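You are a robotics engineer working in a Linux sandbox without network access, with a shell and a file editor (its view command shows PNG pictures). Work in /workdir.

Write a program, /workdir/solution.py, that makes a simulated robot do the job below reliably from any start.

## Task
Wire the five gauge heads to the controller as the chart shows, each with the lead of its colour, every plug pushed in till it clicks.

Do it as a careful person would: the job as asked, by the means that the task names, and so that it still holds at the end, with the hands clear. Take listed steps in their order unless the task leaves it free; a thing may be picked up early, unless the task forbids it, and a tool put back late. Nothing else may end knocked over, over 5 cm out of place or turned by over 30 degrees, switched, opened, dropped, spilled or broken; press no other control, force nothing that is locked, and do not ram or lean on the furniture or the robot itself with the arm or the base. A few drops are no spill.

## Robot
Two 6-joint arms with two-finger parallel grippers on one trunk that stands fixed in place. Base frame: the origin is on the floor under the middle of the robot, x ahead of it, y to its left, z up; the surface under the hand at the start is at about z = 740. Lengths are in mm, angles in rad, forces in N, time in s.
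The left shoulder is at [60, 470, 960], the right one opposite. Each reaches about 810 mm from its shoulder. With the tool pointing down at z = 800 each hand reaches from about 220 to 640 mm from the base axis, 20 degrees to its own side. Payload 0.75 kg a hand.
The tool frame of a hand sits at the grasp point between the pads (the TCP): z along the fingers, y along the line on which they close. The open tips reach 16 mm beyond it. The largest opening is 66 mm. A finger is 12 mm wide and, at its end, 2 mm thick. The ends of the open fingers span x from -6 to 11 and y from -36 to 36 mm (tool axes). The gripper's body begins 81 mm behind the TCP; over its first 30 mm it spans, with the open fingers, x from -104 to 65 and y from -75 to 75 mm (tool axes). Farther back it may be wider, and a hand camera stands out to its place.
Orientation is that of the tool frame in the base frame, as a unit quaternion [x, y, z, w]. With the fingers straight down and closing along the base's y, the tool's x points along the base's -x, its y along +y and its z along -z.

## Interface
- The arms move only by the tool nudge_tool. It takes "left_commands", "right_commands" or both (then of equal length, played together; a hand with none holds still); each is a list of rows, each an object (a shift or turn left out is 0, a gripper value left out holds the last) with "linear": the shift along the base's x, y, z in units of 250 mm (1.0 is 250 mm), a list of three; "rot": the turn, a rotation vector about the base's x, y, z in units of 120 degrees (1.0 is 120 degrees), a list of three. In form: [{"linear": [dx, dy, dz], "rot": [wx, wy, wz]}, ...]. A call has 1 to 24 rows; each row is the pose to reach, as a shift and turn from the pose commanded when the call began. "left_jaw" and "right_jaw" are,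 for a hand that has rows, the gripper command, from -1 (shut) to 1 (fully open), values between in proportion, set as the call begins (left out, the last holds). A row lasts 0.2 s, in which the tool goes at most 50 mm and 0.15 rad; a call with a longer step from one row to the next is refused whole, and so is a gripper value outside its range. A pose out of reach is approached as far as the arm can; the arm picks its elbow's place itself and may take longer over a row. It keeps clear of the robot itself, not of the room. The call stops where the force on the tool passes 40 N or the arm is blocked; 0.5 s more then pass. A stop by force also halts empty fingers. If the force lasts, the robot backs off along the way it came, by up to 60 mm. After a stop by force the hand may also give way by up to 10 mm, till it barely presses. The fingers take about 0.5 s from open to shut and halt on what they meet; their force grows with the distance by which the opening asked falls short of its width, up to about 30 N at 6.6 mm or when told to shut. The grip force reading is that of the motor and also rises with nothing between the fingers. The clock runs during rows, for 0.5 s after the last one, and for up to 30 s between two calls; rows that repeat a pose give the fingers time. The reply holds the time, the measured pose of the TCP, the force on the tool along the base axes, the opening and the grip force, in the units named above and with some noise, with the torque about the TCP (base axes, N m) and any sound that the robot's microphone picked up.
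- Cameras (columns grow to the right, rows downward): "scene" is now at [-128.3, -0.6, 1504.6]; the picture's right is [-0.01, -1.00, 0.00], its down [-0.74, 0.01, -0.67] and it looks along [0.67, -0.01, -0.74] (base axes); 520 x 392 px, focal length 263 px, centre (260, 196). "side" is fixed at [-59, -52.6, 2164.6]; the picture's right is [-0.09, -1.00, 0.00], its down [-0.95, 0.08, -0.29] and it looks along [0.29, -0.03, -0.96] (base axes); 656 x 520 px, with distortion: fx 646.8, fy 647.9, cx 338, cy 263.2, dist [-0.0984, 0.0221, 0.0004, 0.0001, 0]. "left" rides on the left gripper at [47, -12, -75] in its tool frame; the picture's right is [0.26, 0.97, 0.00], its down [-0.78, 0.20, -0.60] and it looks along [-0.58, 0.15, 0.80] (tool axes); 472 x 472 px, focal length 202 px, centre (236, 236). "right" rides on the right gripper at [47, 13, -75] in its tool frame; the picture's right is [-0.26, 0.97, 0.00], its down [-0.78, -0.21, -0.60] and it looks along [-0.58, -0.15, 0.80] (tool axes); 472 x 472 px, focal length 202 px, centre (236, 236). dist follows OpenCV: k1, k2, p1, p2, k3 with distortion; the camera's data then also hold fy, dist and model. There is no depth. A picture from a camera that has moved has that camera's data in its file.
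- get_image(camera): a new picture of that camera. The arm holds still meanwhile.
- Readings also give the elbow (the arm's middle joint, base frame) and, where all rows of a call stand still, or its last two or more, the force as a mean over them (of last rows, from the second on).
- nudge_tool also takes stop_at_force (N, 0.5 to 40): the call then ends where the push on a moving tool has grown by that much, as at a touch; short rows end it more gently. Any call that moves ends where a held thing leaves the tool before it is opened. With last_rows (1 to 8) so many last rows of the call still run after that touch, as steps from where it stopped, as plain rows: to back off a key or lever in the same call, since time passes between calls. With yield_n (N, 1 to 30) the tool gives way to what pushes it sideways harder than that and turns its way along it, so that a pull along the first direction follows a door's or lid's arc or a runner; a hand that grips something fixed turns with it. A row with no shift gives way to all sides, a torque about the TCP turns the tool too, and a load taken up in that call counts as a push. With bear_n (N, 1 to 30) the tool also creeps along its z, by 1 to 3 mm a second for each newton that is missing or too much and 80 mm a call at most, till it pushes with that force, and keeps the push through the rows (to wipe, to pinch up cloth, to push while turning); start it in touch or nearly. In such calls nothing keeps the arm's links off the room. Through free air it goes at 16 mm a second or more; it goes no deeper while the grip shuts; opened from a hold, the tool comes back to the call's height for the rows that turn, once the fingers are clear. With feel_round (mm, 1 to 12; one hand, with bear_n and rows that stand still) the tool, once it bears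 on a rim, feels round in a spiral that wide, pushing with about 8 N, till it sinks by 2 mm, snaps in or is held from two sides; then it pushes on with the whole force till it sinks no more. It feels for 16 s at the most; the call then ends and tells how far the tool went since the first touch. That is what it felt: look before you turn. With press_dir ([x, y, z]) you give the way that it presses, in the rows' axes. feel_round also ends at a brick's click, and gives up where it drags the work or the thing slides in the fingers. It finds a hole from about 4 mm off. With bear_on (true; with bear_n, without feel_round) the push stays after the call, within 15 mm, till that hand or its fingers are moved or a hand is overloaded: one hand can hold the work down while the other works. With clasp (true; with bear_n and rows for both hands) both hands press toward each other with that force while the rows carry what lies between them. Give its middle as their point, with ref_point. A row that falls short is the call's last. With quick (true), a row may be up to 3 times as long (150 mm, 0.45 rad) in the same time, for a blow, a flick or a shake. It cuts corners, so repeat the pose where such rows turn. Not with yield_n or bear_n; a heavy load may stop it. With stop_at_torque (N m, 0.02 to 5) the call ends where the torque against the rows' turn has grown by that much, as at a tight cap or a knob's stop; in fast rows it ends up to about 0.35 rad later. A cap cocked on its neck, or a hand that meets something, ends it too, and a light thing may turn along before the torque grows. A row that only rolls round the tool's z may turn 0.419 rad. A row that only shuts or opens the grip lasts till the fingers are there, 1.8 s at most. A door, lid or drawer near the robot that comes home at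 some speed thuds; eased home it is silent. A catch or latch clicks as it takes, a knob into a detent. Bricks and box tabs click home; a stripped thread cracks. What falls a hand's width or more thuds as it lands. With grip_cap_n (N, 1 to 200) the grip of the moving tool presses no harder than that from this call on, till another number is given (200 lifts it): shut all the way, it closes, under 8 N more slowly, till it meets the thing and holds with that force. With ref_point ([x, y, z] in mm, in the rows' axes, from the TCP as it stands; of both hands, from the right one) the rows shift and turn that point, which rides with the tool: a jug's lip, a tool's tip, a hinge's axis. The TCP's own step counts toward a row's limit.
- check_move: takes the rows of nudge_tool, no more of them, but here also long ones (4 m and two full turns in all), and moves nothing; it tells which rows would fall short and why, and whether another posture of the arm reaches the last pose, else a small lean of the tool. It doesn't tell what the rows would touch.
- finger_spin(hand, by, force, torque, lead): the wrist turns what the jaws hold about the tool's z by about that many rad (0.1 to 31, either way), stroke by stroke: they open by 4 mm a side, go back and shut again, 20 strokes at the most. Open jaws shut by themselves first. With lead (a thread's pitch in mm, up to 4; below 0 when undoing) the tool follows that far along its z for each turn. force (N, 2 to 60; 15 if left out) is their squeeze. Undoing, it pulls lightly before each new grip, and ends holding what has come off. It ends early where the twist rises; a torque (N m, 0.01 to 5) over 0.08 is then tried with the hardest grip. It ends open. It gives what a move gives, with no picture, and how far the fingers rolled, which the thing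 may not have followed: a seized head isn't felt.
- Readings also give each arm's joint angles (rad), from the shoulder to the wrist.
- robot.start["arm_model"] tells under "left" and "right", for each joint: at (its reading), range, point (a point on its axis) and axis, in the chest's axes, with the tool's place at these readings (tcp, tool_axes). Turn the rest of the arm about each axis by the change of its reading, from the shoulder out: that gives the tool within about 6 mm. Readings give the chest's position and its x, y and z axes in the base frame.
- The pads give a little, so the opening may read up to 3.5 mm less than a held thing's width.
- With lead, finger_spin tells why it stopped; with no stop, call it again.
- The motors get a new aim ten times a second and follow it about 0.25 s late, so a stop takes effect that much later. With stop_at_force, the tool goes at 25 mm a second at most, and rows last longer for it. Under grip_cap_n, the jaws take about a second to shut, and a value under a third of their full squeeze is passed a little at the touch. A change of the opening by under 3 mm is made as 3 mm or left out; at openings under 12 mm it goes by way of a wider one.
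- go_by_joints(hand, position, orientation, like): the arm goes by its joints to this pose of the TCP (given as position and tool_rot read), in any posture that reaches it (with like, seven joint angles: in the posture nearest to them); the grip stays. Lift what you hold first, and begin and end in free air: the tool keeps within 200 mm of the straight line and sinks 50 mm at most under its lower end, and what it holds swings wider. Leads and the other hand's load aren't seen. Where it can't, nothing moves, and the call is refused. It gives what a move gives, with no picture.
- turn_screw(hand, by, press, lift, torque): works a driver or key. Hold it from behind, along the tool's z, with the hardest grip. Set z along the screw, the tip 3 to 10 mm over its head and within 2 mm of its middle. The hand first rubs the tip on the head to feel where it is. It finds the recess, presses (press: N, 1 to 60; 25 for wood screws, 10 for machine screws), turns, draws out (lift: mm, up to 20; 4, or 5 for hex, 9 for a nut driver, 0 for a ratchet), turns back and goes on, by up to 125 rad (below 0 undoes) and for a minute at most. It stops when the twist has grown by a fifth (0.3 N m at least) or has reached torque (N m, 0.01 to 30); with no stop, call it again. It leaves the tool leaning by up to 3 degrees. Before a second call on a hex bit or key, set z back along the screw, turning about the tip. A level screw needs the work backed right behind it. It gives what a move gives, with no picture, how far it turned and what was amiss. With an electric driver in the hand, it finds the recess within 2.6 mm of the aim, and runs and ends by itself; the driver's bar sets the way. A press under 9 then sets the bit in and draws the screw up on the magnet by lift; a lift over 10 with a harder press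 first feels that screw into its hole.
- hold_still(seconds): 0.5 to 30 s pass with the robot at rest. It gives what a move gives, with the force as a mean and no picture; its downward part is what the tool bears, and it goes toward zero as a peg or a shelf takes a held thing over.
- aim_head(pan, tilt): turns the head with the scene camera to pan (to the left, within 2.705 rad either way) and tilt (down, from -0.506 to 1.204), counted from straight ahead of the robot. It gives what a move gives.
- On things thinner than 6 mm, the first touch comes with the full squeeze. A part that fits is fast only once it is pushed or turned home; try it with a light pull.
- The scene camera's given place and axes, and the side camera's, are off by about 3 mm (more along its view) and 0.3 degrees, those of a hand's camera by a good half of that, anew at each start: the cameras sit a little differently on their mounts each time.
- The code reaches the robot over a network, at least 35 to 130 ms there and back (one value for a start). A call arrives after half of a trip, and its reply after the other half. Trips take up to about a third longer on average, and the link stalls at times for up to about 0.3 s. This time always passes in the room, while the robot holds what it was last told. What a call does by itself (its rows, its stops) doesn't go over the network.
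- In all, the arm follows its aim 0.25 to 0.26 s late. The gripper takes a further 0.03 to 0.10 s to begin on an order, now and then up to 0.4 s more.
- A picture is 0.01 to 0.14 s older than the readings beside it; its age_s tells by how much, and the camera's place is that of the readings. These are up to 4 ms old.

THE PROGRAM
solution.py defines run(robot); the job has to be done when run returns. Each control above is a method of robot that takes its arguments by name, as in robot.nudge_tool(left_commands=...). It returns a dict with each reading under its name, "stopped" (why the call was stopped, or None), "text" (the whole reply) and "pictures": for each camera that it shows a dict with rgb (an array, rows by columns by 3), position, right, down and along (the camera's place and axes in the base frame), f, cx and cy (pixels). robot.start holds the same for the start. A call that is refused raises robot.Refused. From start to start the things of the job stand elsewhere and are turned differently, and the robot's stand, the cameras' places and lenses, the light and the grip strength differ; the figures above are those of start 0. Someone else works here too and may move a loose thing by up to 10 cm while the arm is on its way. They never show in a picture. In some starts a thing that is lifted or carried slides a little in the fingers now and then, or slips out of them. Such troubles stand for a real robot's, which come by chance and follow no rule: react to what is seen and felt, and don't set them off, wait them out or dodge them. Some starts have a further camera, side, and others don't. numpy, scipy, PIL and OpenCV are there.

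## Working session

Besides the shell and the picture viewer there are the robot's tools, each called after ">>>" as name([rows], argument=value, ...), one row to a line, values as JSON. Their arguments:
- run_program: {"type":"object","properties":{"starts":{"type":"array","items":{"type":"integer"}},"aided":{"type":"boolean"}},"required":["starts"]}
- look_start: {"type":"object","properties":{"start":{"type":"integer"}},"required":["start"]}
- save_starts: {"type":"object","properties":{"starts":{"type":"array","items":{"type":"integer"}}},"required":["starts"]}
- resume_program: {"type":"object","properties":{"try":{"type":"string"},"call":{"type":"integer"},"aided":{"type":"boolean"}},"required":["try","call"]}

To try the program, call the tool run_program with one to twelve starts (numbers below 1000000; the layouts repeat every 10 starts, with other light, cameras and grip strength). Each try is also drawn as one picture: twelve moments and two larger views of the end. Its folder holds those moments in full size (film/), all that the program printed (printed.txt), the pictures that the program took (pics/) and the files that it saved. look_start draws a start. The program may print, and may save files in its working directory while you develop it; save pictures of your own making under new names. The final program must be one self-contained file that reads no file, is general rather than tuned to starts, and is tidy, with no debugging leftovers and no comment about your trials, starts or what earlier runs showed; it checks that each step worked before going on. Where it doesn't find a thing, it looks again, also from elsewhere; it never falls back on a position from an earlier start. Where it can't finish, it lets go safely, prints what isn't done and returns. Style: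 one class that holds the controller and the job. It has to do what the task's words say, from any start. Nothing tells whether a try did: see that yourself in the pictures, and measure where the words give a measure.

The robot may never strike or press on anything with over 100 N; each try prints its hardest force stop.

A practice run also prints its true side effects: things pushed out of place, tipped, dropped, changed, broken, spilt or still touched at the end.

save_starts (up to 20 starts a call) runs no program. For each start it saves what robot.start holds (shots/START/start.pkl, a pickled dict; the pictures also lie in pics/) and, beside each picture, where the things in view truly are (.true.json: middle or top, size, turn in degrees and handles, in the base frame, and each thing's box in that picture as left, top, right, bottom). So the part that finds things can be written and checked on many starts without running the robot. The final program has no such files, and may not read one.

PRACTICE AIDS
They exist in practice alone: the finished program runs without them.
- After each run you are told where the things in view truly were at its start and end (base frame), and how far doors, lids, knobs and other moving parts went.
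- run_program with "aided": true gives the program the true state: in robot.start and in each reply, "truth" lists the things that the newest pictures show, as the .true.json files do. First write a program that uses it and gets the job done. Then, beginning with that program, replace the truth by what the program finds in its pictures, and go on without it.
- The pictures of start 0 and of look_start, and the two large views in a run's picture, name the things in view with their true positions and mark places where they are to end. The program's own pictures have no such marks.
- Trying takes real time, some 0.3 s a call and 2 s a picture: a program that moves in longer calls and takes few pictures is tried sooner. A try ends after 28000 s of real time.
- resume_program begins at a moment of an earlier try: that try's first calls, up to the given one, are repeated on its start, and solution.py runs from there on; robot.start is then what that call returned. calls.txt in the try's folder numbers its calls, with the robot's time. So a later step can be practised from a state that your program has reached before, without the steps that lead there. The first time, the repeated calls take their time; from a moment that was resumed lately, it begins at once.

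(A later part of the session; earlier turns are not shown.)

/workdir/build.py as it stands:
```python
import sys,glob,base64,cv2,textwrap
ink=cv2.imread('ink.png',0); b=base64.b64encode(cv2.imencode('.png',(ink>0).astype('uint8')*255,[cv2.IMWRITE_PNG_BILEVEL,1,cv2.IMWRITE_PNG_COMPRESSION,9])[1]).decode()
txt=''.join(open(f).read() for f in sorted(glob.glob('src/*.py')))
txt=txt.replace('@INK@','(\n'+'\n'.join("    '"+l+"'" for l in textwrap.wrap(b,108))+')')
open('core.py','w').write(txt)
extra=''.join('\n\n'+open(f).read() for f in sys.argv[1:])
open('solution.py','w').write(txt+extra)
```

```bash
cd /workdir && cat src/40_job.py
```

```text
    # ---------------------------------------------------------------- the moves

    def lookout(self, hand, place):
        x, y, z, yaw, tilt = place
        return tool_frame([x, SIDE[hand] * y, z], SIDE[hand] * yaw, tilt)

    def rise(self, hand, height=845):
        """Bring a hand slowly up to about a height, drawing it in if it can't go straight up."""
        for inward in (0, 0, 25, 60):
            tool = self.tool(hand)
            outward = self.wrist_offset(hand, tool)[:2]
            step = [*-inward * outward / np.linalg.norm(outward), height - tool[2, 3]]
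            if step[2] < 30 or self.go(hand, moved(tool, step), pace=25):
                break

    def withdraw(self, hand):
        """Take an open hand up so high that a lead which hangs round a finger slides off."""
        self.rise(hand, 935)
        self.rise(hand)

    def travel(self, hand, pose, opening=None, pace=40., alone=True):
        """Swing a hand to a raised pose, over whatever stands between, with the other hand out of its way."""
        other = HANDS[1 - HANDS.index(hand)]
        if alone and SIDE[other] * self.tool(other)[1, 3] < 385:
            self.park(other)
        arm, joints = self.arms[hand], self.posture(hand, pose, 0.1)
        if joints is None:
            return False
        ends = (self.tool(hand), pose)
        room = min(18, *(self.clearance(end, arm.width) for end in ends)) - 3
        floor = min(840, *(end[2, 3] for end in ends)) - 8
        for hop in (0, 25, 50, 90):
            if all(self.clearance(between, arm.width) >= room and between[2, 3] >= floor
                   for between in self.swing(hand, arm.joints, joints, hop, 20, self.true_forward)):
                break
        return self.drive(hand, joints, opening, pace, hop=hop)

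    def park(self, hand):
        self.rise(hand)
        return any(self.travel(hand, self.lookout(hand, LOOKOUTS[0]), 66, alone=False) for _ in range(2))

    def holds_body(self, hand):
        """Whether the fingers are shut on a plug's body, one way or another."""
        return 11.5 < self.arms[hand].width < 18.5

    def holds_on_edge(self, hand):
        """Whether the fingers are shut across the thin side of a plug's body."""
        return 11.5 < self.arms[hand].width < 13.9

    def fit_held(self, view, colour, held):
        """Where the plug sits in the hand, by that hand's picture if it shows there."""
        free = 1 - cv2.dilate(view.fingers[-SIDE[view.camera]], np.ones((5, 5)))
        shade, expected = self.shade(view.rgb, colour), view.tool @ held
        merit, best = 0.45, expected
        for along, pitch in ((0, 0), (-5, 0), (5, 0), (0, 12), (0, -12), (-10, 0), (10, 0), (-15, 0)):
            fit = self.fit_plug(view, shade, expected, [8, 1.5, 4, .04, .15, .03], free,
                                expected @ frame([along, 0, 0], turn('y', pitch)))
            if fit is not None and fit.quality + 0.15 * fit.nose > merit:
                merit, best = fit.quality + 0.15 * fit.nose, fit.pose
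            if merit > 0.95:
                break
        return inverse(view.tool) @ best

    def note_tether(self, view, plug, held):
        """If another lead runs through the fingers over the held plug, note the sockets that it is plugged into."""
        top = project(view, apply(view.tool @ held, grid(np.arange(-14, 13), np.arange(-6, 7), [BODY[2]])))[None]
        weights = sample(view.free, top) + 1e-6
        shares = {colour: np.average(sample(self.likeness(view.rgb, colour), top), weights=weights)
                  for colour in COLOURS}
        if shares.pop(plug.colour) < 0.8 and len(self.laid[plug.colour]) < 4:
            other = max(shares, key=shares.get)
            plug.tether = [self.socket(name) for name in self.seated if self.seated[name] == other]
            if plug.tether and self.within_tether(plug, plug.pose):
                self.laid[plug.colour].append(plug.pose)
            else:
                plug.tether = []

    @staticmethod
    def above(plug, grasp, up):
        return plug.pose @ moved(grasp.pose, up * grasp.away)

    def approach(self, plug, grasp):
        """Bring a hand just over a plug and look closely, or else from higher up; tell whether the plug is there."""
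        hand, high = grasp.hand, self.above(plug, grasp, 90)
        if not (self.travel(hand, high, 44) and self.go(hand, self.above(plug, grasp, 42), pace=25)):
            return False
        return (self.examine(self.look(hand), plug)
                or self.go(hand, high, pace=25) and self.examine(self.look(hand), plug, range(0, 61, 12), 0.7))

    def pick(self, plug, grasp):
        """Take a plug off the table. Gives its pose in the tool's frame, or None with the hand empty."""
        hand, arm = grasp.hand, self.arms[grasp.hand]

        def holding():
            return self.holds_body(hand) if grasp.on_body else 1.2 < arm.width < 11.5

        if (self.grasp_room(plug.pose, grasp) > 2.5
                and self.go(hand, self.above(plug, grasp, 17), grasp.opening, 12, within=2.5)
                and self.go(hand, self.above(plug, grasp, 0), pace=6, within=1.2)):
            held = inverse(self.tool(hand)) @ plug.pose
            held[1, 3] = 0
            self.grip(hand, 0)
            if holding():
                if self.go(hand, self.above(plug, grasp, 80), pace=20) and holding():
                    if not grasp.on_body:
                        return held
                    # The pads turn the body square to them.
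                    held[:3, :3] = grasp.held[:3, :3] @ turn('y', plug.pitch)
                    if not self.holds_on_edge(hand):
                        view = self.look(hand)
                        held = self.fit_held(view, plug.colour, held)
                        self.note_tether(view, plug, held)
                    return held
                self.go(hand, self.above(plug, grasp, 3), pace=20)
            self.grip(hand, grasp.opening)
        self.go(hand, self.above(plug, grasp, 90), pace=25)
        return None

    def set_down(self, hand, pose, drop=0):
        """Bring a hand to this pose, or as near the table as it can come, or drop mm higher; tell whether it came."""
        pose = moved(pose, [0, 0, drop + max(1, TABLE + 2.5 - self.hand_points(pose, 28)[:, 2].min())])
        if not (self.travel(hand, moved(pose, [0, 0, 65]), pace=25)
                and self.go(hand, moved(pose, [0, 0, 12]), pace=20)):
            return False
        self.go(hand, pose, pace=6, within=2)
        return True

    def lay_down(self, plug, grasp, held):
        """Put the held plug on the table, at the best place or else about where it lay, and let go.

        One that is held on edge is rolled over far enough to fall flat, back the way it came if the arm can.
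        """
        hand = grasp.hand
        self.rise(hand)
        way = np.copysign(1, plug.roll - grasp.lean)
        rolls = way * np.array([55, -55, 45, -45]) if self.holds_on_edge(hand) else ()
        for roll in (*rolls, 0):
            rolled = held @ frame(rotation=turn('x', roll))
            place = self.choose_place(plug, hand, self.arms[hand].joints, rolled)[1]
            if place is not None and self.set_down(hand, place @ inverse(rolled), 10 if roll else 0):
                break
        else:
            x, y = plug.pose[:2, 3]
            place = lying(np.clip(x, LEDGE[0] + 85, self.rig[0, 3] - 95), y, heading(plug.pose))
            if not self.set_down(hand, place @ inverse(held)):
                self.set_down(hand, self.above(plug, grasp, 0))
        self.grip(hand, 30)
        self.laid[plug.colour].append(place)
        plug.pose = place

    # -------------------------------------------------------------- the sockets

    def tip_error(self, hand, held, socket):
        """Where the plug's nose is, in the socket's frame."""
        return apply(inverse(socket) @ self.tool(hand) @ held, [TIP, 0, 0])

    def joints_at(self, hand, held, socket, depth, offset=(0, 0)):
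        """The readings at which the held plug's nose is so deep in a socket, and so far off its axis."""
        pose = socket @ frame([depth - TIP, *offset]) @ inverse(held)
        return self.solve_joints(hand, pose, self.arms[hand].joints, self.true_forward)[0]

    def run_in(self, hand, held, socket, offset):
        """Lead the nose steadily up to a socket, every joint on one side of its friction. Gives their lag, or None."""
        arm = self.arms[hand]
        way = (self.joints_at(hand, held, socket, 0) > self.joints_at(hand, held, socket, -20)).astype(int)
        if not self.drive(hand, self.joints_at(hand, held, socket, -21, offset), pace=4):
            return None
        lag = np.where((arm.way > 0) == way, arm.aim - arm.joints, arm.lag[way, np.arange(6)])
        for depth in (-17, -13.5, -10.5, -8, -6, -4.8, -4, -3.4):
            if not self.aim_at(hand, self.joints_at(hand, held, socket, depth, offset) + lag):
                return None
            lag += 0.65 * (arm.aim - arm.joints - lag)
            if depth > -7 and np.abs(self.tip_error(hand, held, socket)[1:] - offset).max() < 0.6:
                break
        return lag

    def press(self, hand, held, socket, offset, lag, limit=45):
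        """Push the plug in with a force that grows as long as it is plainly entering; tell whether it clicked."""
        # A force along the socket's axis bends each joint by its share; commanding that keeps the hand on line.
        tool, rates, _ = self.true_forward(hand, self.arms[hand].joints)
        lever = apply(tool @ held, [TIP, 0, 0]) - tool[:3, 3]
        bend = (rates[:3].T + np.cross(rates[3:].T, lever)) @ socket[:3, 0] / STIFFNESS
        clicks, force, growth, depth = self.clicks, 0, 5, self.tip_error(hand, held, socket)[0]
        for step in range(30):
            clicked = self.clicks > clicks
            ahead = min(depth, 9.5) + (4 if depth < -3 else 2.5)
            target = self.joints_at(hand, held, socket, ahead, offset * (depth < 1))
            unstopped = self.aim_at(hand, target + lag + (0.6 if clicked else 1) * force * bend)
            before, depth = depth, self.tip_error(hand, held, socket)[0]
            if clicked or not self.holds_body(hand) or not unstopped and (growth > 12 or depth < 3.5):
                break
            if not unstopped:
                force, growth = 10, growth + 5
            elif depth - before < 0.8 and step:
                force += growth
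            if self.clicks == clicks and force > (10 if depth < 0.5 else 20 if depth < 3.5 else limit):
                break
        self.recover(hand)
        return self.clicks > clicks

    def leave_socket(self, hand):
        self.grip(hand, 27)
        self.go(hand, moved(self.tool(hand), [-14, 0, 42]), pace=12)

    def insert(self, hand, colour, held, name):
        """Take the held plug into a socket. Gives how it is held now, or None once it has left the hand."""
        socket = self.socket(name)

        def before(depth, up):
            return socket @ frame([depth - TIP, 0, up]) @ inverse(held)

        if not self.travel(hand, before(-55, 30), pace=25):
            return held
        for offset in np.array(OFFSETS):
            for depth, up in ((-38, 24), (-31, 4)):
                if not (self.go(hand, before(depth, up), pace=12, within=3) and self.holds_body(hand)):
                    return held
                view = self.look(hand)
                rig = self.sight_rig(view)
                if rig is not None or up > 10:
                    socket = self.socket(name, rig)
                held = self.fit_held(view, colour, held)
                if not self.can_insert(hand, held, name):
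                    return held
            lag = self.run_in(hand, held, socket, offset)
            if lag is not None and self.press(hand, held, socket, offset, lag):
                self.seated[name] = colour
                self.home.add(name)
            elif self.holds_body(hand):
                back = -(self.tip_error(hand, held, socket)[0] + 22) * socket[:3, 0]
                self.go(hand, moved(self.tool(hand), back), pace=5)
                if self.tip_error(hand, held, socket)[0] < -4:
                    continue
            self.leave_socket(hand)
            return None
        return held

    def align(self, view, name):
        """Shift a picture so that the lettering over a socket lies where it should."""
        pose = inverse(self.rig) @ view.pose
        shifts = [pixel - project(view, point, pose) for point, pixel, _ in zip(*self.front_points(view, pose, 3))
                  if abs(point[1] - SOCKETS[name]) < 50 and point[2] > 0]
        if shifts:
            view.centre = view.centre + np.median(shifts, 0)

    def inspect(self, colour, name):
        """How far the plug of this colour stands out of a socket, seen from above, or None if there is none in it."""
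        hand = self.socket_hand(name)
        seat = self.socket(name) @ frame([-BODY[0], 0, 0])
        for aside, back in ((12, -25), (35, -35), (-15, -15)):
            self.rise(hand)
            over = tool_frame(seat[:3, 3] + [back, SIDE[hand] * aside, 75], -15 * SIDE[hand], 12)
            if not self.travel(hand, over, 66):
                continue
            view = self.look(hand)
            self.align(view, name)
            like, fits = self.likeness(view.rgb, colour), []
            for out in (0, 5, 10):
                start = seat @ frame([-out, 0, 0])
                fit = self.fit_plug(view, like, start, [5, 1, .25, .02, .02, .04], view.free, reaches=(4, 3, 2))
                rear = project(view, apply(start, grid([-12, -18, -24], [-2, 0, 2], [2])))
                if fit is not None and sample(like, rear[None]).mean() > 0.5:
                    fits.append(fit)
            fit = max(fits, key=lambda fit: fit.quality, default=None)
            if fits and fit.quality > 0.4:
                return -apply(inverse(self.socket(name)) @ fit.pose, [BODY[0], 0, 0])[0]
        return None

    def press_again(self, name, out):
        """Take hold of a plug that stands out of its socket and push it on; tell whether it clicked."""
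        hand, socket, clicked = self.socket_hand(name), self.socket(name), False
        plug = socket @ frame([-BODY[0] - out, 0, 0])
        pose = plug @ self.grasp_of(self.best_tilt(name), along=1).pose
        if self.travel(hand, moved(pose, [-14, 0, 42]), 27) and self.go(hand, pose, pace=8, within=1):
            held = inverse(self.tool(hand)) @ plug
            self.grip(hand, 0)
            if self.holds_body(hand):
                lag = self.arms[hand].aim - self.arms[hand].joints
                clicked = self.press(hand, held, socket, np.zeros(2), lag, 25 if name in self.home else 45)
        self.leave_socket(hand)
        return clicked

    def check_socket(self, colour, name):
        """Look whether a socket has its plug, push that on unless it has clicked and sits flush, and note how it is."""
        self.seated.pop(name, None)
        for presses in range(3):
            out = self.inspect(colour, name)
            if out is None or out > PLAY:
                self.home.discard(name)
            elif presses and out < FLUSH:
                self.home.add(name)
            if out is None or out < FLUSH and name in self.home or presses == 2:
                break
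            if self.press_again(name, out):
                self.home.add(name)
        if out is not None:
            self.seated[name] = colour

    # ------------------------------------------------------------------ the job

    def learn_rig(self):
        """Find the rig with the head's camera, then learn both arms' errors from close pictures of it."""
        for hand in HANDS:
            self.recover(hand)
            self.go(hand, tool_frame([330, 430 * SIDE[hand], 950], 0, 10))
        for pan, tilt in ((0, .84), (.2, .7), (-.2, .7), (0, 1)):
            self.call('aim_head', pan=pan, tilt=tilt)
            scene = self.look('scene')
            found = self.find_rig(scene)
            if found is not None and self.learn_arms(found):
                return scene
        return None

    def learn_arms(self, place):
        """Sight the rig from several sides with each hand; tell whether both have seen it well enough."""
        self.sightings, self.errors = [], np.zeros(len(self.errors))
        self.errors[:4] = self.errors_prior[:4] = *place[:2], TABLE + SOCKET_HEIGHT, place[2]
        self.calibrate()
        for hand in HANDS:
            far = SIDE[hand] * (self.rig[1, 3] + 20) + 220
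            places = [(-110, far / 2 + 15, 880, 0, 20), (-90, far, 860, 0, 22), (-60, far - 40, 830, -30, 35),
                      (-60, 60, 830, 30, 35), (-50, 20, 825, 0, 40), (-80, max(far - 80, 90), 850, 60, 15)]
            for x, y, z, yaw, tilt in places:
                pose = self.lookout(hand, (self.rig[0, 3] + x, y, z, yaw, tilt))
                if (self.sightings or z > 840) and self.travel(hand, pose):
                    self.sight_rig(self.look(hand))
            self.park(hand)
        return all(sum(seen.hand == hand and seen.misfit < 6 for seen in self.sightings) > 2 for hand in HANDS)

    def wire(self, colour, lay_out=False):
        """Plug both ends of a lead in, as far as that can be done now; or only lay it out ready for that."""
        for _ in range(4 if lay_out else 14):
            empty = [name for name in self.chart[colour] if name not in self.seated]
            step = self.next_step(colour, empty) if empty else None
            if step is None or lay_out and step[1].direct:
                return
            plug, grasp = step
            roll, height, examined = plug.roll, plug.pose[2, 3], plug.examined
            there = self.approach(plug, grasp)
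            if there and not examined and (abs(plug.roll - roll) > 14 or plug.pose[2, 3] > height + 8
                                           or self.grasp_room(plug.pose, grasp) < 3):
                self.go(grasp.hand, self.above(plug, grasp, 90), pace=25)
                continue
            held = self.pick(plug, grasp) if there else None
            if held is None:
                self.failed[colour].append(grasp.kind)
                self.withdraw(grasp.hand)
            else:
                self.deliver(plug, grasp, held)
            for other in self.loose:
                other.fresh, other.tether = False, []

    def deliver(self, plug, grasp, held):
        """Put the held plug into its socket, or else lay it where it can be taken better."""
        hand, arm, origin = grasp.hand, self.arms[grasp.hand], self.above(plug, grasp, 90)
        if ((grasp.direct or plug.mate is None) and 14 < arm.width < 16 and self.can_insert(hand, held, plug.socket)
                and self.within_tether(plug, self.socket(plug.socket))):
            held = self.insert(hand, plug.colour, held, plug.socket)
        elif grasp.direct and not plug.tether:
            self.failed[plug.colour].append(grasp.kind)
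        if held is not None and arm.width > 1.2:
            self.lay_down(plug, grasp, held)
        if plug.tether:
            # The caught lead slackens as the hand goes back the way it came.
            self.rise(hand)
            self.travel(hand, origin, 44, pace=15)
        self.withdraw(hand)
        if held is None:
            self.forget([plug])
            self.failed[plug.colour].clear()
            self.laid[plug.colour].clear()
            if plug.socket not in self.seated:
                self.check_socket(plug.colour, plug.socket)
        if plug.mate is not None and held is None:
            plug.mate.pose = trailed(plug.mate.pose, self.socket(plug.socket), SPAN)
        elif plug.mate is not None:
            plug.mate.pose = trailed(plug.mate.pose, plug.pose, LENGTH)

    def urgency(self, colour):
        """How near the rig a lead has a loose plug, which the loops of wired leads would cover."""
        return max((plug.pose[0, 3] - max(0, abs(plug.pose[1, 3] - self.rig[1, 3] - 35) - 310) for plug in self.loose
                    if plug.colour == colour and plug.score > SURE), default=0)

    def wire_all(self):
        """Lay the leads out and wire them, then check every socket and make good what is amiss."""
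        for hand in HANDS:
            for place in LOOKOUTS[1:] + LOOKOUTS[:1]:
                self.look_over(hand, place)
        for colour in sorted(COLOURS, key=self.urgency):
            self.wire(colour, lay_out=True)
        colours = {name: colour for colour, names in self.chart.items() for name in names}
        for _ in range(3):
            waiting = list(COLOURS)
            while waiting:
                colour = max(waiting, key=self.urgency)
                waiting.remove(colour)
                self.wire(colour)
            for name in sorted(SOCKETS, key=SOCKETS.get):
                self.check_socket(colours[name], name)
            if len(self.home) == len(SOCKETS):
                break

    def let_go(self, hand):
        """Set down whatever a hand still holds, and take the hand clear."""
        if self.arms[hand].width < 18.5:
            tool = self.tool(hand)
            low = moved(tool, [0, 0, TABLE + 4 - self.hand_points(tool, 28)[:, 2].min()])
            if self.clearance(low, 28) > 20:
                self.go(hand, low, pace=15)
            self.grip(hand, 28)
            self.withdraw(hand)
        self.park(hand)

    def get_ready(self):
        """Find the rig and read the chart; tell whether both worked."""
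        scene = self.learn_rig()
        if scene is None:
            print('The gauge heads and their controller were not found.')
            return False
        place = self.find_chart(scene)
        self.chart = self.read_chart(self.rig[:2, 3] + [220, 0] if place is None else place)
        if self.chart is None:
            print('The chart could not be read.')
        return self.chart is not None

    def run(self):
        """Do the job, taking it up again after a fault, and say how it stands."""
        for _ in range(3):
            try:
                if self.chart or self.get_ready():
                    self.wire_all()
                    break
            except Exception as error:
                print(f'The work was interrupted: {error!r}')
            finally:
                for hand in HANDS if self.rig is not None else ():
                    self.let_go(hand)
        missing = [name for name in SOCKETS if name not in self.home]
        print(f'Not done: no plug is home in {", ".join(missing)}.' if missing else 'All ten plugs are home.')


def run(robot):
    Wiring(robot).run()
```

```bash
cd /workdir && cat src/25_table.py src/30_plan.py
```

```text
    # ---------------------------------------------------------------- the table

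    def open_table(self, view):
        """The mask of a picture's pixels that show the table, unhidden by fingers, rig or seated plugs."""
        free = view.free.copy()
        boxes = [apply(self.rig, grid(*box.T)) for box in self.obstacles(RIG_BOXES)]
        boxes += [grid([LEDGE[0] - 80, LEDGE[0]], [y, y + 200], [TABLE, LEDGE[1]]) for y in range(-700, 700, 200)]
        for corners in boxes:
            if ((corners - view.pose[:3, 3]) @ view.pose[:3, 2]).min() > 10:
                cv2.fillConvexPoly(free, cv2.convexHull(project(view, corners).round().astype(np.int32)), 0)
        return free

    def match_plug(self, view, like, free, centre, reach):
        """How well a level plug's shape can match a colour's mask within reach of a point, and at what pose."""
        span = np.arange(-46 - reach, 47 + reach)
        pixels = project(view, centre + grid(span, span, [0]).reshape(len(span), -1, 3))
        patch, known = sample(like, pixels), sample(free, pixels).astype(np.float32)
        sight = centre - view.pose[:3, 3]
        stub = grid([-27, -42], [-2.3, 2.3], [0])
        matches = []
        for degrees in range(0, 360, 8):
            def drawn(*parts):
                mask = np.zeros((93, 93), np.uint8)
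                for part in parts:
                    points = part @ turn('z', degrees).T
                    corners = 16 * (46 + points[:, 1::-1] - np.outer(points[:, 2], sight[1::-1] / sight[2]))
                    cv2.fillConvexPoly(mask, cv2.convexHull(corners.astype(np.int32)), 1, shift=4)
                return mask

            shape, nose = drawn(*self.plug_parts[:2], stub), drawn(grid([BODY[0], TIP + 1], [-7, 7], [-4, 4]))
            weight = cv2.dilate(shape | nose | drawn(-stub), np.ones((9, 9))) & ~nose
            shape, weight = (shape & ~nose).astype(np.float32), weight.astype(np.float32)
            scores = (cv2.matchTemplate(patch * known, 2 * shape - weight, cv2.TM_CCORR)
                      + 0.4 * cv2.matchTemplate(1 - known, shape, cv2.TM_CCORR)) / shape.sum()
            shift = np.array(np.unravel_index(scores.argmax(), scores.shape)) - reach
            matches.append((scores.max(), frame(centre + [*shift, 0], turn('z', degrees))))
        return max(matches, key=lambda match: match[0])

    def spot_plugs(self, view, colour, like, free, cover):
        """The loose plugs of one colour that a picture shows, doubtful ones too; cover is its map of that colour."""
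        thick, found = cv2.blur(cover, (7, 7)), []
        for _ in range(6):
            row, column = np.unravel_index(thick.argmax(), thick.shape)
            if thick[row, column] < 0.5:
                break
            cv2.circle(thick, (int(column), int(row)), int(26 / CELL), 0, -1)
            score, pose = self.match_plug(view, like, free, lying(MAP_X[row], MAP_Y[column], 0)[:3, 3], 14)
            if score <= 0.45:
                continue
            fit = self.fit_plug(view, like, pose, [4, 4, .3, .15, .05, .15], free, reaches=(3, 2))
            if fit is not None and fit.shown > 0.6 and score + fit.quality / 2 > 0.7 and fit.pose[0, 3] < MAP_X[-1]:
                found.append(SimpleNamespace(colour=colour, score=score + fit.quality / 2, fresh=True, examined=False,
                                             pose=lying(*fit.pose[:2, 3], heading(fit.pose)), roll=0, pitch=0,
                                             seen_from=view.pose[:3, 3], tether=[]))
        return found

    def map_table(self, view):
        """Note from a picture where the leads lie and where their loose plugs are."""
        free = self.open_table(view)
        points = grid(MAP_X, MAP_Y, [TABLE + 5]).reshape(len(MAP_X), len(MAP_Y), 3)
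        pixels = project(view, points)
        shown = (sample(free, pixels) > 0) & (np.linalg.norm(points - view.pose[:3, 3], axis=2) < 430)
        whole = cv2.erode(shown.astype(np.uint8), np.ones((25, 25)))

        def in_view(pose):
            row, column = np.round((pose[:2, 3] - [MAP_X[0], MAP_Y[0]]) / CELL).astype(int)
            return 0 <= row < len(MAP_X) and 0 <= column < len(MAP_Y) and whole[row, column]

        self.loose = [plug for plug in self.loose if plug.fresh or not in_view(plug.pose)]
        for colour in COLOURS:
            like = self.likeness(view.rgb, colour)
            cover = sample(like, pixels) * shown
            self.cover[colour][shown] = cover[shown]
            for plug in self.spot_plugs(view, colour, like, free, cover):
                twins = [other for other in self.loose
                         if other.colour == colour and np.linalg.norm(other.pose[:3, 3] - plug.pose[:3, 3]) < 22]
                if not any(other.fresh and other.score > plug.score for other in twins):
                    self.forget(twins)
                    self.loose.append(plug)

    def forget(self, plugs):
        self.loose = [other for other in self.loose if all(other is not plug for plug in plugs)]

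    def look_over(self, hand, place):
        if self.travel(hand, self.lookout(hand, place), 66):
            self.map_table(self.look(hand))

    def find_plugs(self, colour, count):
        """Look over the table, first where they last lay, till so many loose plugs of a colour have shown."""
        def fresh():
            plugs = [plug for plug in self.loose if plug.colour == colour and plug.fresh]
            return sorted(plugs, key=lambda plug: -plug.score)

        def remoteness(lookout):
            middle = self.lookout(*lookout)[:2, 3] + [-85 if lookout[1][4] < -10 else -20, 0]
            hints = [np.linalg.norm((plug.pose[:2, 3] - middle) * [2, 1]) + 200 * (plug.score < SURE)
                     for plug in self.loose if plug.colour == colour and not (plug.fresh and plug.score > SURE)]
            return min(hints + [600 + np.linalg.norm(self.tool(lookout[0])[:2, 3] - middle) / 2])

        for places in (LOOKOUTS, SPARE_LOOKOUTS):
            untried = [(hand, place) for hand in HANDS for place in places]
            while untried and sum(plug.score > SURE for plug in fresh()) < count:
                lookout = min(untried, key=remoteness)
                untried.remove(lookout)
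                self.look_over(*lookout)
        found = fresh()[:count]
        for plug in found:
            plug.score = max(plug.score, SURE + 0.01)
        self.loose = [plug for plug in self.loose if plug.colour != colour] + found
        return found

    def slide_outline(self, view, slopes, start):
        """Of the poses near one on the table, that whose outline lies best on a picture's falling edges."""
        best = (-1, start)
        shifts = grid(np.arange(-12, 7), np.arange(-6, 6.1, 0.75), [0]) @ turn('z', heading(start)).T
        for yaw in np.radians([0, 4, -4, 8, -8, 13, -13]):
            pose = moved(start, [0, 0, 0, 0, 0, yaw])
            points, _, normals, _ = self.outline(view, pose)
            if len(points) < 8:
                break
            slope = sample(slopes, project(view, apply(pose, points) + shifts[:, None]))
            fall = np.maximum(-(slope * normals).sum(2), 0)
            merits = (np.minimum(fall / 0.12, 1) * (fall / (np.linalg.norm(slope, axis=2) + 1e-6)) ** 6).mean(1)
            best = max(best, (merits.max(), moved(pose, shifts[merits.argmax()])), key=lambda pair: pair[0])
        return best[1]

    def fit_loose(self, view, plug, centre):
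        """The best fit of a loose plug, however rolled, near a point in a close picture; None if it is not there."""
        def above_level(roll):
            return (np.abs([np.sin(roll), np.cos(roll)]) - [0, 1]) @ (BODY[1:] - ROUNDING)

        free, shade = self.open_table(view), self.shade(view.rgb, plug.colour)
        score, flat = self.match_plug(view, self.likeness(view.rgb, plug.colour), free, centre, 25)
        slopes = np.dstack(np.gradient(cv2.GaussianBlur(shade, (0, 0), 0.9))[::-1]) * free[..., None]
        sight, fits = flat[:3, 3] - view.pose[:3, 3], []
        for back, raised, pitch in ((0, 1, 0), (15, 1, 0), (0, 4, 14), (0, 7, 0), (0, 4, -12)) if score > 0.4 else ():
            for roll in (plug.roll, *np.arange(-60, 91, 30)):
                start = moved(flat, sight / sight[2] * (above_level(np.radians(roll)) + raised))
                start = self.slide_outline(view, slopes, start @ frame([-back, 0, 0], turn('YX', pitch, roll)))
                fit = self.fit_plug(view, shade, start, [10, 10, 6, .2, .15, .15], free, reaches=(3, 2))
                if fit is not None:
                    fit.yaw, fit.pitch, fit.roll = Rotation.from_matrix(fit.pose[:3, :3]).as_euler('ZYX', degrees=True)
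                    fit.level = fit.pose[2, 3] - above_level(np.radians(fit.roll))
                    fit.merit = (fit.quality + 0.15 * fit.nose - 0.01 * abs(fit.level - centre[2] - 1)
                                 - 0.05 * (abs(fit.roll) > 17))
                    fits.append(fit)
                    if fit.merit > 0.95:
                        break
            if any(fit.merit > 0.85 for fit in fits):
                break
        return max((fit for fit in fits if fit.merit + score > 1.1), key=lambda fit: fit.merit, default=None)

    def examine(self, view, plug, lifts=(0,), least=0.):
        """Correct a loose plug's pose, roll and pitch from a close picture; tell whether it shows there.

        A plug may hang on another lead, so it is sought at each of these lifts along the line that it was seen on.
        """
        line = plug.seen_from - plug.pose[:3, 3]
        fits = [self.fit_loose(view, plug, plug.pose[:3, 3] + lift * line / line[2]) for lift in lifts]
        fits = [fit for fit in fits if fit is not None and fit.merit > least]
        if not fits:
            return False
        fit = max(fits, key=lambda fit: fit.merit)
        height = fit.level - TABLE - BODY[2]
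        plug.pose = moved(lying(*fit.pose[:2, 3], fit.yaw), [0, 0, max(0, 0.8 * height - 1.5, height - 3.5)])
        plug.pitch, plug.roll, plug.examined = fit.pitch, (fit.roll + 90) % 180 - 90, True
        return True

    # ------------------------------------------------------------- the planning

    @staticmethod
    def hand_model():
        """Points on the shut hand in the tool's frame, and which way each goes as it opens."""
        rings = np.array(FINGER)
        points = []
        for z in np.r_[16.5, np.arange(10, -76, -6)]:
            x_from, x_to, inner, outer = (np.interp(-z, -rings[:, 0], rings[:, k]) for k in range(1, 5))
            points += [(x, side * y, z, side) for x in (x_from, (x_from + x_to) / 2, x_to) for y in (inner, outer)
                       for side in (1, -1)]
        for low, high in HAND_BOXES:
            box = grid(*[np.linspace(a, b, int((b - a) / 13) + 2) for a, b in zip(low, high)])
            points += [(*p, 0) for p in box[((box == low) | (box == high)).sum(1) > 1]]
        points = np.array(points)
        return points[:, :3], points[:, 3]

    def hand_points(self, pose, opening):
        return apply(pose, self.hull + np.outer(self.hull_side, [0, opening / 2, 0]))

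    def obstacles(self, boxes):
        """These boxes together with those of the seated plugs."""
        plugs = [((-42, SOCKETS[name] - 8, -7), (0, SOCKETS[name] + 8, 7)) for name in self.seated]
        return np.array(boxes + plugs, float)

    def clearance(self, pose, opening):
        """How far the hand is from the rig, the chart, the seated plugs and the robot's own front."""
        points = self.hand_points(pose, opening)
        ledge = np.hypot(*np.maximum(points[:, ::2] - LEDGE, 0).T).min()
        local, boxes = apply(inverse(self.rig), points)[:, None], self.obstacles(RIG_BOXES + [CHART_BOX])
        outside = np.maximum(np.maximum(boxes[:, 0] - local, local - boxes[:, 1]), 0)
        return min(ledge, np.sqrt((outside ** 2).sum(2).min()))

    def wrist_offset(self, hand, pose):
        """Where the wrist is from the shoulder."""
        arm = self.arms[hand]
        return pose[:3, 3] - np.linalg.norm(arm.tool[:3, 3] - arm.points[4]) * pose[:3, 2] - arm.points[1]

    def posture(self, hand, pose, bend=0.2):
        """Joint readings for a true pose, elbow up and wrist bent down by bend at least, or None."""
        arm = self.arms[hand]
        wrist = self.wrist_offset(hand, pose)
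        if np.linalg.norm(wrist) > 596:
            return None
        swing = np.arctan2(wrist[1], wrist[0])
        roll = (np.arctan2(-pose[0, 1], pose[1, 1]) - swing + np.pi) % (2 * np.pi) - np.pi
        guess = np.array([swing * np.sign(arm.axes[0, 2]), 0.5, 1.6, 0, 1., roll * np.sign(arm.axes[5, 2])])
        joints, miss = self.solve_joints(hand, pose, guess, self.true_forward)
        room = np.minimum(joints - arm.limits[:, 0], arm.limits[:, 1] - joints).min()
        return joints if miss < 1 and room > 0.07 and joints[4] > bend and abs(joints[3]) < 2.2 else None

    def spin(self, hand, joints):
        """About how far these joint angles turn the hand round the vertical, in degrees and unwrapped."""
        return np.degrees(joints[[0, 5]] @ np.sign(self.arms[hand].axes[[0, 5], 2]))

    def strain(self, hand, pose):
        """A cost that grows as the arm nears the end of its reach."""
        return max(0, np.linalg.norm(self.wrist_offset(hand, pose)) - 555) / 12

    def socket(self, name, rig=None):
        return (self.rig if rig is None else rig) @ frame([0, SOCKETS[name], 0])

    def socket_hand(self, name):
        return 'left' if self.socket(name)[1, 3] > 0 else 'right'

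    def can_insert(self, hand, held, name):
        """Whether this hand, holding a plug so, can take it into this socket."""
        if hand != self.socket_hand(name) or not 12 < np.degrees(np.arctan2(held[2, 0], -held[2, 2])) < 50:
            return False
        seat = self.socket(name) @ frame([-BODY[0], 0, 0]) @ inverse(held)
        return (abs(held[1, 1]) > 0.99 and self.clearance(seat, 16) > 3.5
                and all(self.posture(hand, moved(seat, [x, 0, z]), 0.3) is not None for x, z in ((0, 0), (-65, 25))))

    def best_tilt(self, name):
        """The tilt of the hand that leaves the arm the most freedom at this socket."""
        aside = abs(self.socket(name)[1, 3])
        return 35 if aside < 190 else 28 if aside < 290 else 21

    def grasp_of(self, tilt, lean=0, along=4, high=0, flip=0, narrow=False):
        """A way to take a plug off the table: the tool's pose and its way up, in the plug's level frame."""
        pose, away = tool_frame([0, 0, 0], 180 * flip, tilt, lean), turn('ZX', 180 * flip, lean)[:, 2]
        on_body = along > -BODY[0]
        opening = 19 if not on_body else 23 if narrow else 25 if lean else 28
        pose[:3, 3] = [along, 0, 0] - 16.5 * pose[:3, 2]
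        lowest = self.hand_points(pose, opening)[:, 2].min()
        pose[:3, 3] += away / away[2] * ((2.8 if on_body and not lean else 1.8) + high - BODY[2] - lowest)
        return SimpleNamespace(pose=pose, away=away, opening=opening, on_body=on_body, kind=(along, high),
                               tilt=tilt, lean=lean * (1 - 2 * flip), flip=flip)

    def grasp_room(self, plug, grasp):
        return min(self.clearance(plug @ moved(grasp.pose, up * grasp.away), opening)
                   for up, opening in ((0, grasp.opening), (18, grasp.opening), (42, 44), (90, 44)))

    def covered(self, colours, plug, points):
        """How much of these points round a plug lies on leads of these colours."""
        cells = (apply(plug, points)[None, :, 1::-1] - [MAP_Y[0], MAP_X[0]]) / CELL
        return np.max([sample(self.cover[colour], cells)[0] for colour in colours], 0).mean()

    def clear_grasps(self, plug):
        """The grasps of a loose plug that keep the hand clear: cost, whether fit for a socket, and which."""
        others = [colour for colour in COLOURS if colour != plug.colour]
        beside = grid(np.arange(-7, 7, 2), [-15, -12, -9, 9, 12, 15], [0])
        crowding = {along: self.covered(others, plug.pose, beside + [along, 0, 0])
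                    for along in (4, -3, -9, 10, -22, -36)}
        grasps = []
        for tilt, lean, flip, along in grid([35, 28, 21, 10, 0], np.arange(-28, 29, 7), [0, 1], [*crowding]):
            grasp = self.grasp_of(tilt, lean, along, 0, flip)
            room = self.grasp_room(plug.pose, grasp)
            skew = abs((grasp.lean - plug.roll + 90) % 180 - 90)
            fit = 7 if not grasp.on_body else 0.2 * skew if skew < 33 else 9 if skew > 62 else 16
            for high in (0, 3)[:1 + grasp.on_body] if room > 3 else ():
                cost = (fit + 0.08 * abs(lean) + 0.6 * high + 0.2 * abs(along - 4) + 2 * flip
                        + 0.8 * max(0, 12 - room) + 1.5 * max(0, 6 - room) + (25 - 4 * high) * crowding[along]
                        + 6 * self.failed[plug.colour].count((along, high)))
                direct = tilt > 20 and skew < 27 and abs(along) < 5 and not flip
                grasps.append((cost, direct, (tilt, lean, along, high, flip, crowding[along] > 0.08 and skew < 15)))
        return grasps

    def choose_grasp(self, plug, grasps, hand, direct):
        """The best of these grasps for a hand: to take the plug directly to its socket, or only to move it."""
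        tilt, rate = (self.best_tilt(plug.socket), 0.12) if direct else (10, 0.05)
        ranked = sorted((cost + rate * abs(kind[0] - tilt), kind) for cost, fit, kind in grasps if fit or not direct)
        best = None
        for cost, kind in ranked:
            if best is not None and cost >= best.cost:
                break
            grasp = self.grasp_of(*kind)
            cost += self.strain(hand, plug.pose @ grasp.pose)
            if best is not None and cost >= best.cost:
                continue
            held = inverse(self.grasp_of(kind[0], 0, *kind[2:]).pose)
            low, high = (self.posture(hand, self.above(plug, grasp, up)) for up in (0, 90))
            if low is None or high is None or abs(self.spin(hand, high - low)) > 90:
                continue
            if not direct or abs(self.spin(hand, high)) < 175 and self.can_insert(hand, held, plug.socket):
                best = SimpleNamespace(cost=cost, direct=direct, hand=hand, held=held, joints=high, **vars(grasp))
        return best

    def awkward(self, pose, name):
        """A rough cost of taking a plug that lies so to this socket: its hand's reach, and the room round it."""
        reach = np.linalg.norm(self.wrist_offset(self.socket_hand(name), pose @ self.usual_grasp))
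        x, y = pose[:2, 3] - self.rig[:2, 3]
        by_rig = max(0, x + 85) * (GAUGES['E'] - 70 < y < GAUGES['A'] + 70)
        by_ledge = max(0, LEDGE[0] + 78 - pose[0, 3])
        return min(12, max(0, reach - 540) / 8 + 12 * (reach > 594) + 0.2 * by_rig + 0.15 * by_ledge)

    def sequel(self, name, mate, mate_name):
        """A rough cost of what is left to do with a lead's other plug once one has gone into this socket."""
        socket = self.socket(name)
        return slack(distance(socket, mate)) + self.awkward(trailed(mate, socket, SPAN), mate_name)

    @staticmethod
    def within_tether(plug, pose):
        """Whether a plug can be taken to a pose without tugging at a lead that is caught in the fingers."""
        return sum(distance(socket, pose) for socket in plug.tether) < LENGTH - 15

    def outlook(self, plug, place, anchor):
        """A rough cost of wiring a lead after one of its plugs has been laid at a place; anchor is its seated end."""
        if plug.mate is not None:
            mate, mate_name = trailed(plug.mate.pose, place, LENGTH), plug.mate.socket
            return slack(distance(mate, place) + SPAN - LENGTH) + min(
                self.awkward(place, plug.socket) + self.sequel(plug.socket, mate, mate_name),
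                self.awkward(mate, mate_name) + self.sequel(mate_name, place, plug.socket))
        cost = self.awkward(place, plug.socket)
        if anchor is not None:
            # Taken round to the wrong side of its seated end, a lead would be wired with a loop in it.
            crossed = bearing(anchor, place) * bearing(anchor, self.socket(plug.socket)) < 0
            cost += slack(distance(anchor, place)) + 8 * crossed + 99 * (distance(anchor, place) > SPAN - 15)
        return cost

    def choose_place(self, plug, hand, joints, held):
        """The cost and pose of the best place for a plug that a hand holds at these joint angles, or (inf, None)."""
        anchor = next((self.socket(name) for name in self.seated if self.seated[name] == plug.colour), None)
        far_end = anchor if plug.mate is None else plug.mate.pose
        others = [other for other in COLOURS if other != plug.colour]
        footprint = grid(np.arange(-25, 30, 6), np.arange(-20, 21, 4), [0])
        taker, now, options = self.socket_hand(plug.socket), heading(plug.pose), []
        aside = np.arange(-ASIDE + max(self.rig[1, 3], 0), ASIDE + min(self.rig[1, 3], 0), 20)
        for x, y in grid(np.arange(260, self.rig[0, 3] - 80, 20), aside):
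            outward = now if far_end is None else bearing(far_end, lying(x, y, 0))
            for yaw in {np.clip(outward, -90, 90), np.clip(outward, -75, 75), np.clip(now, -90, 90)}:
                place = lying(x, y, yaw)
                cost = (distance(place, plug.pose) / 250 + abs(yaw - now) / 40 + min(abs(yaw - outward) / 30, 4)
                        + 2 * sum(distance(place, before) < 70 for before in self.laid[plug.colour])
                        + self.strain(hand, place @ inverse(held)))
                if cost < 15 and self.within_tether(plug, place):
                    cost += self.outlook(plug, place, anchor) + 25 * self.covered(others, place, footprint)
                    options.append((cost, place))
        for cost, place in sorted(options, key=lambda option: option[0])[:300]:
            poses = [(hand, place @ inverse(held)), (taker, place @ self.usual_grasp)]
            if cost < 99 and all(self.clearance(pose, 30) > 22 for _, pose in poses):
                postures = [self.posture(who, moved(pose, [0, 0, up])) for who, pose in poses for up in (0, 90)]
                if all(each is not None for each in postures) and abs(self.spin(hand, postures[1] - joints)) < 170:
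                    return cost, place
        return np.inf, None

    def next_step(self, colour, sockets):
        """Which loose plug of a lead to take next and by what grasp, or None if there is no way on."""
        plugs = sorted(self.find_plugs(colour, len(sockets)), key=lambda plug: plug.pose[1, 3] + 2 * heading(plug.pose))
        names = sorted(sockets, key=SOCKETS.get)
        if len(plugs) == 1 and heading(plugs[0].pose) > 0:
            names.reverse()
        for plug, mate, name in zip(plugs, plugs[::-1], names):
            plug.socket, plug.mate = name, None if mate is plug else mate
        options = [(plug, self.clear_grasps(plug)) for plug in plugs]
        least, best = np.inf, None
        for hand, direct in ((None, True), *((hand, False) for hand in HANDS)):
            for plug, grasps in options:
                grasp = self.choose_grasp(plug, grasps, hand or self.socket_hand(plug.socket), direct)
                cost = np.inf if grasp is None else 0.6 * grasp.cost + (0 if direct else 4 + 2 * len(self.laid[colour]))
                if cost < least and not direct:
                    cost += self.choose_place(plug, hand, grasp.joints, grasp.held)[0]
                elif cost < least and plug.mate is not None:
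                    cost += self.sequel(plug.socket, plug.mate.pose, plug.mate.socket)
                if cost < least:
                    least, best = cost, (plug, grasp)
        return best
```

```bash
cd /workdir && python build.py dev.py && python -c "import ast;ast.parse(open('solution.py').read())" && ls runs | tail -8
```

```text
017_start127
017_start128
017_start129
018_start127
020_start120
021_start128
022_start127
023_start127
```

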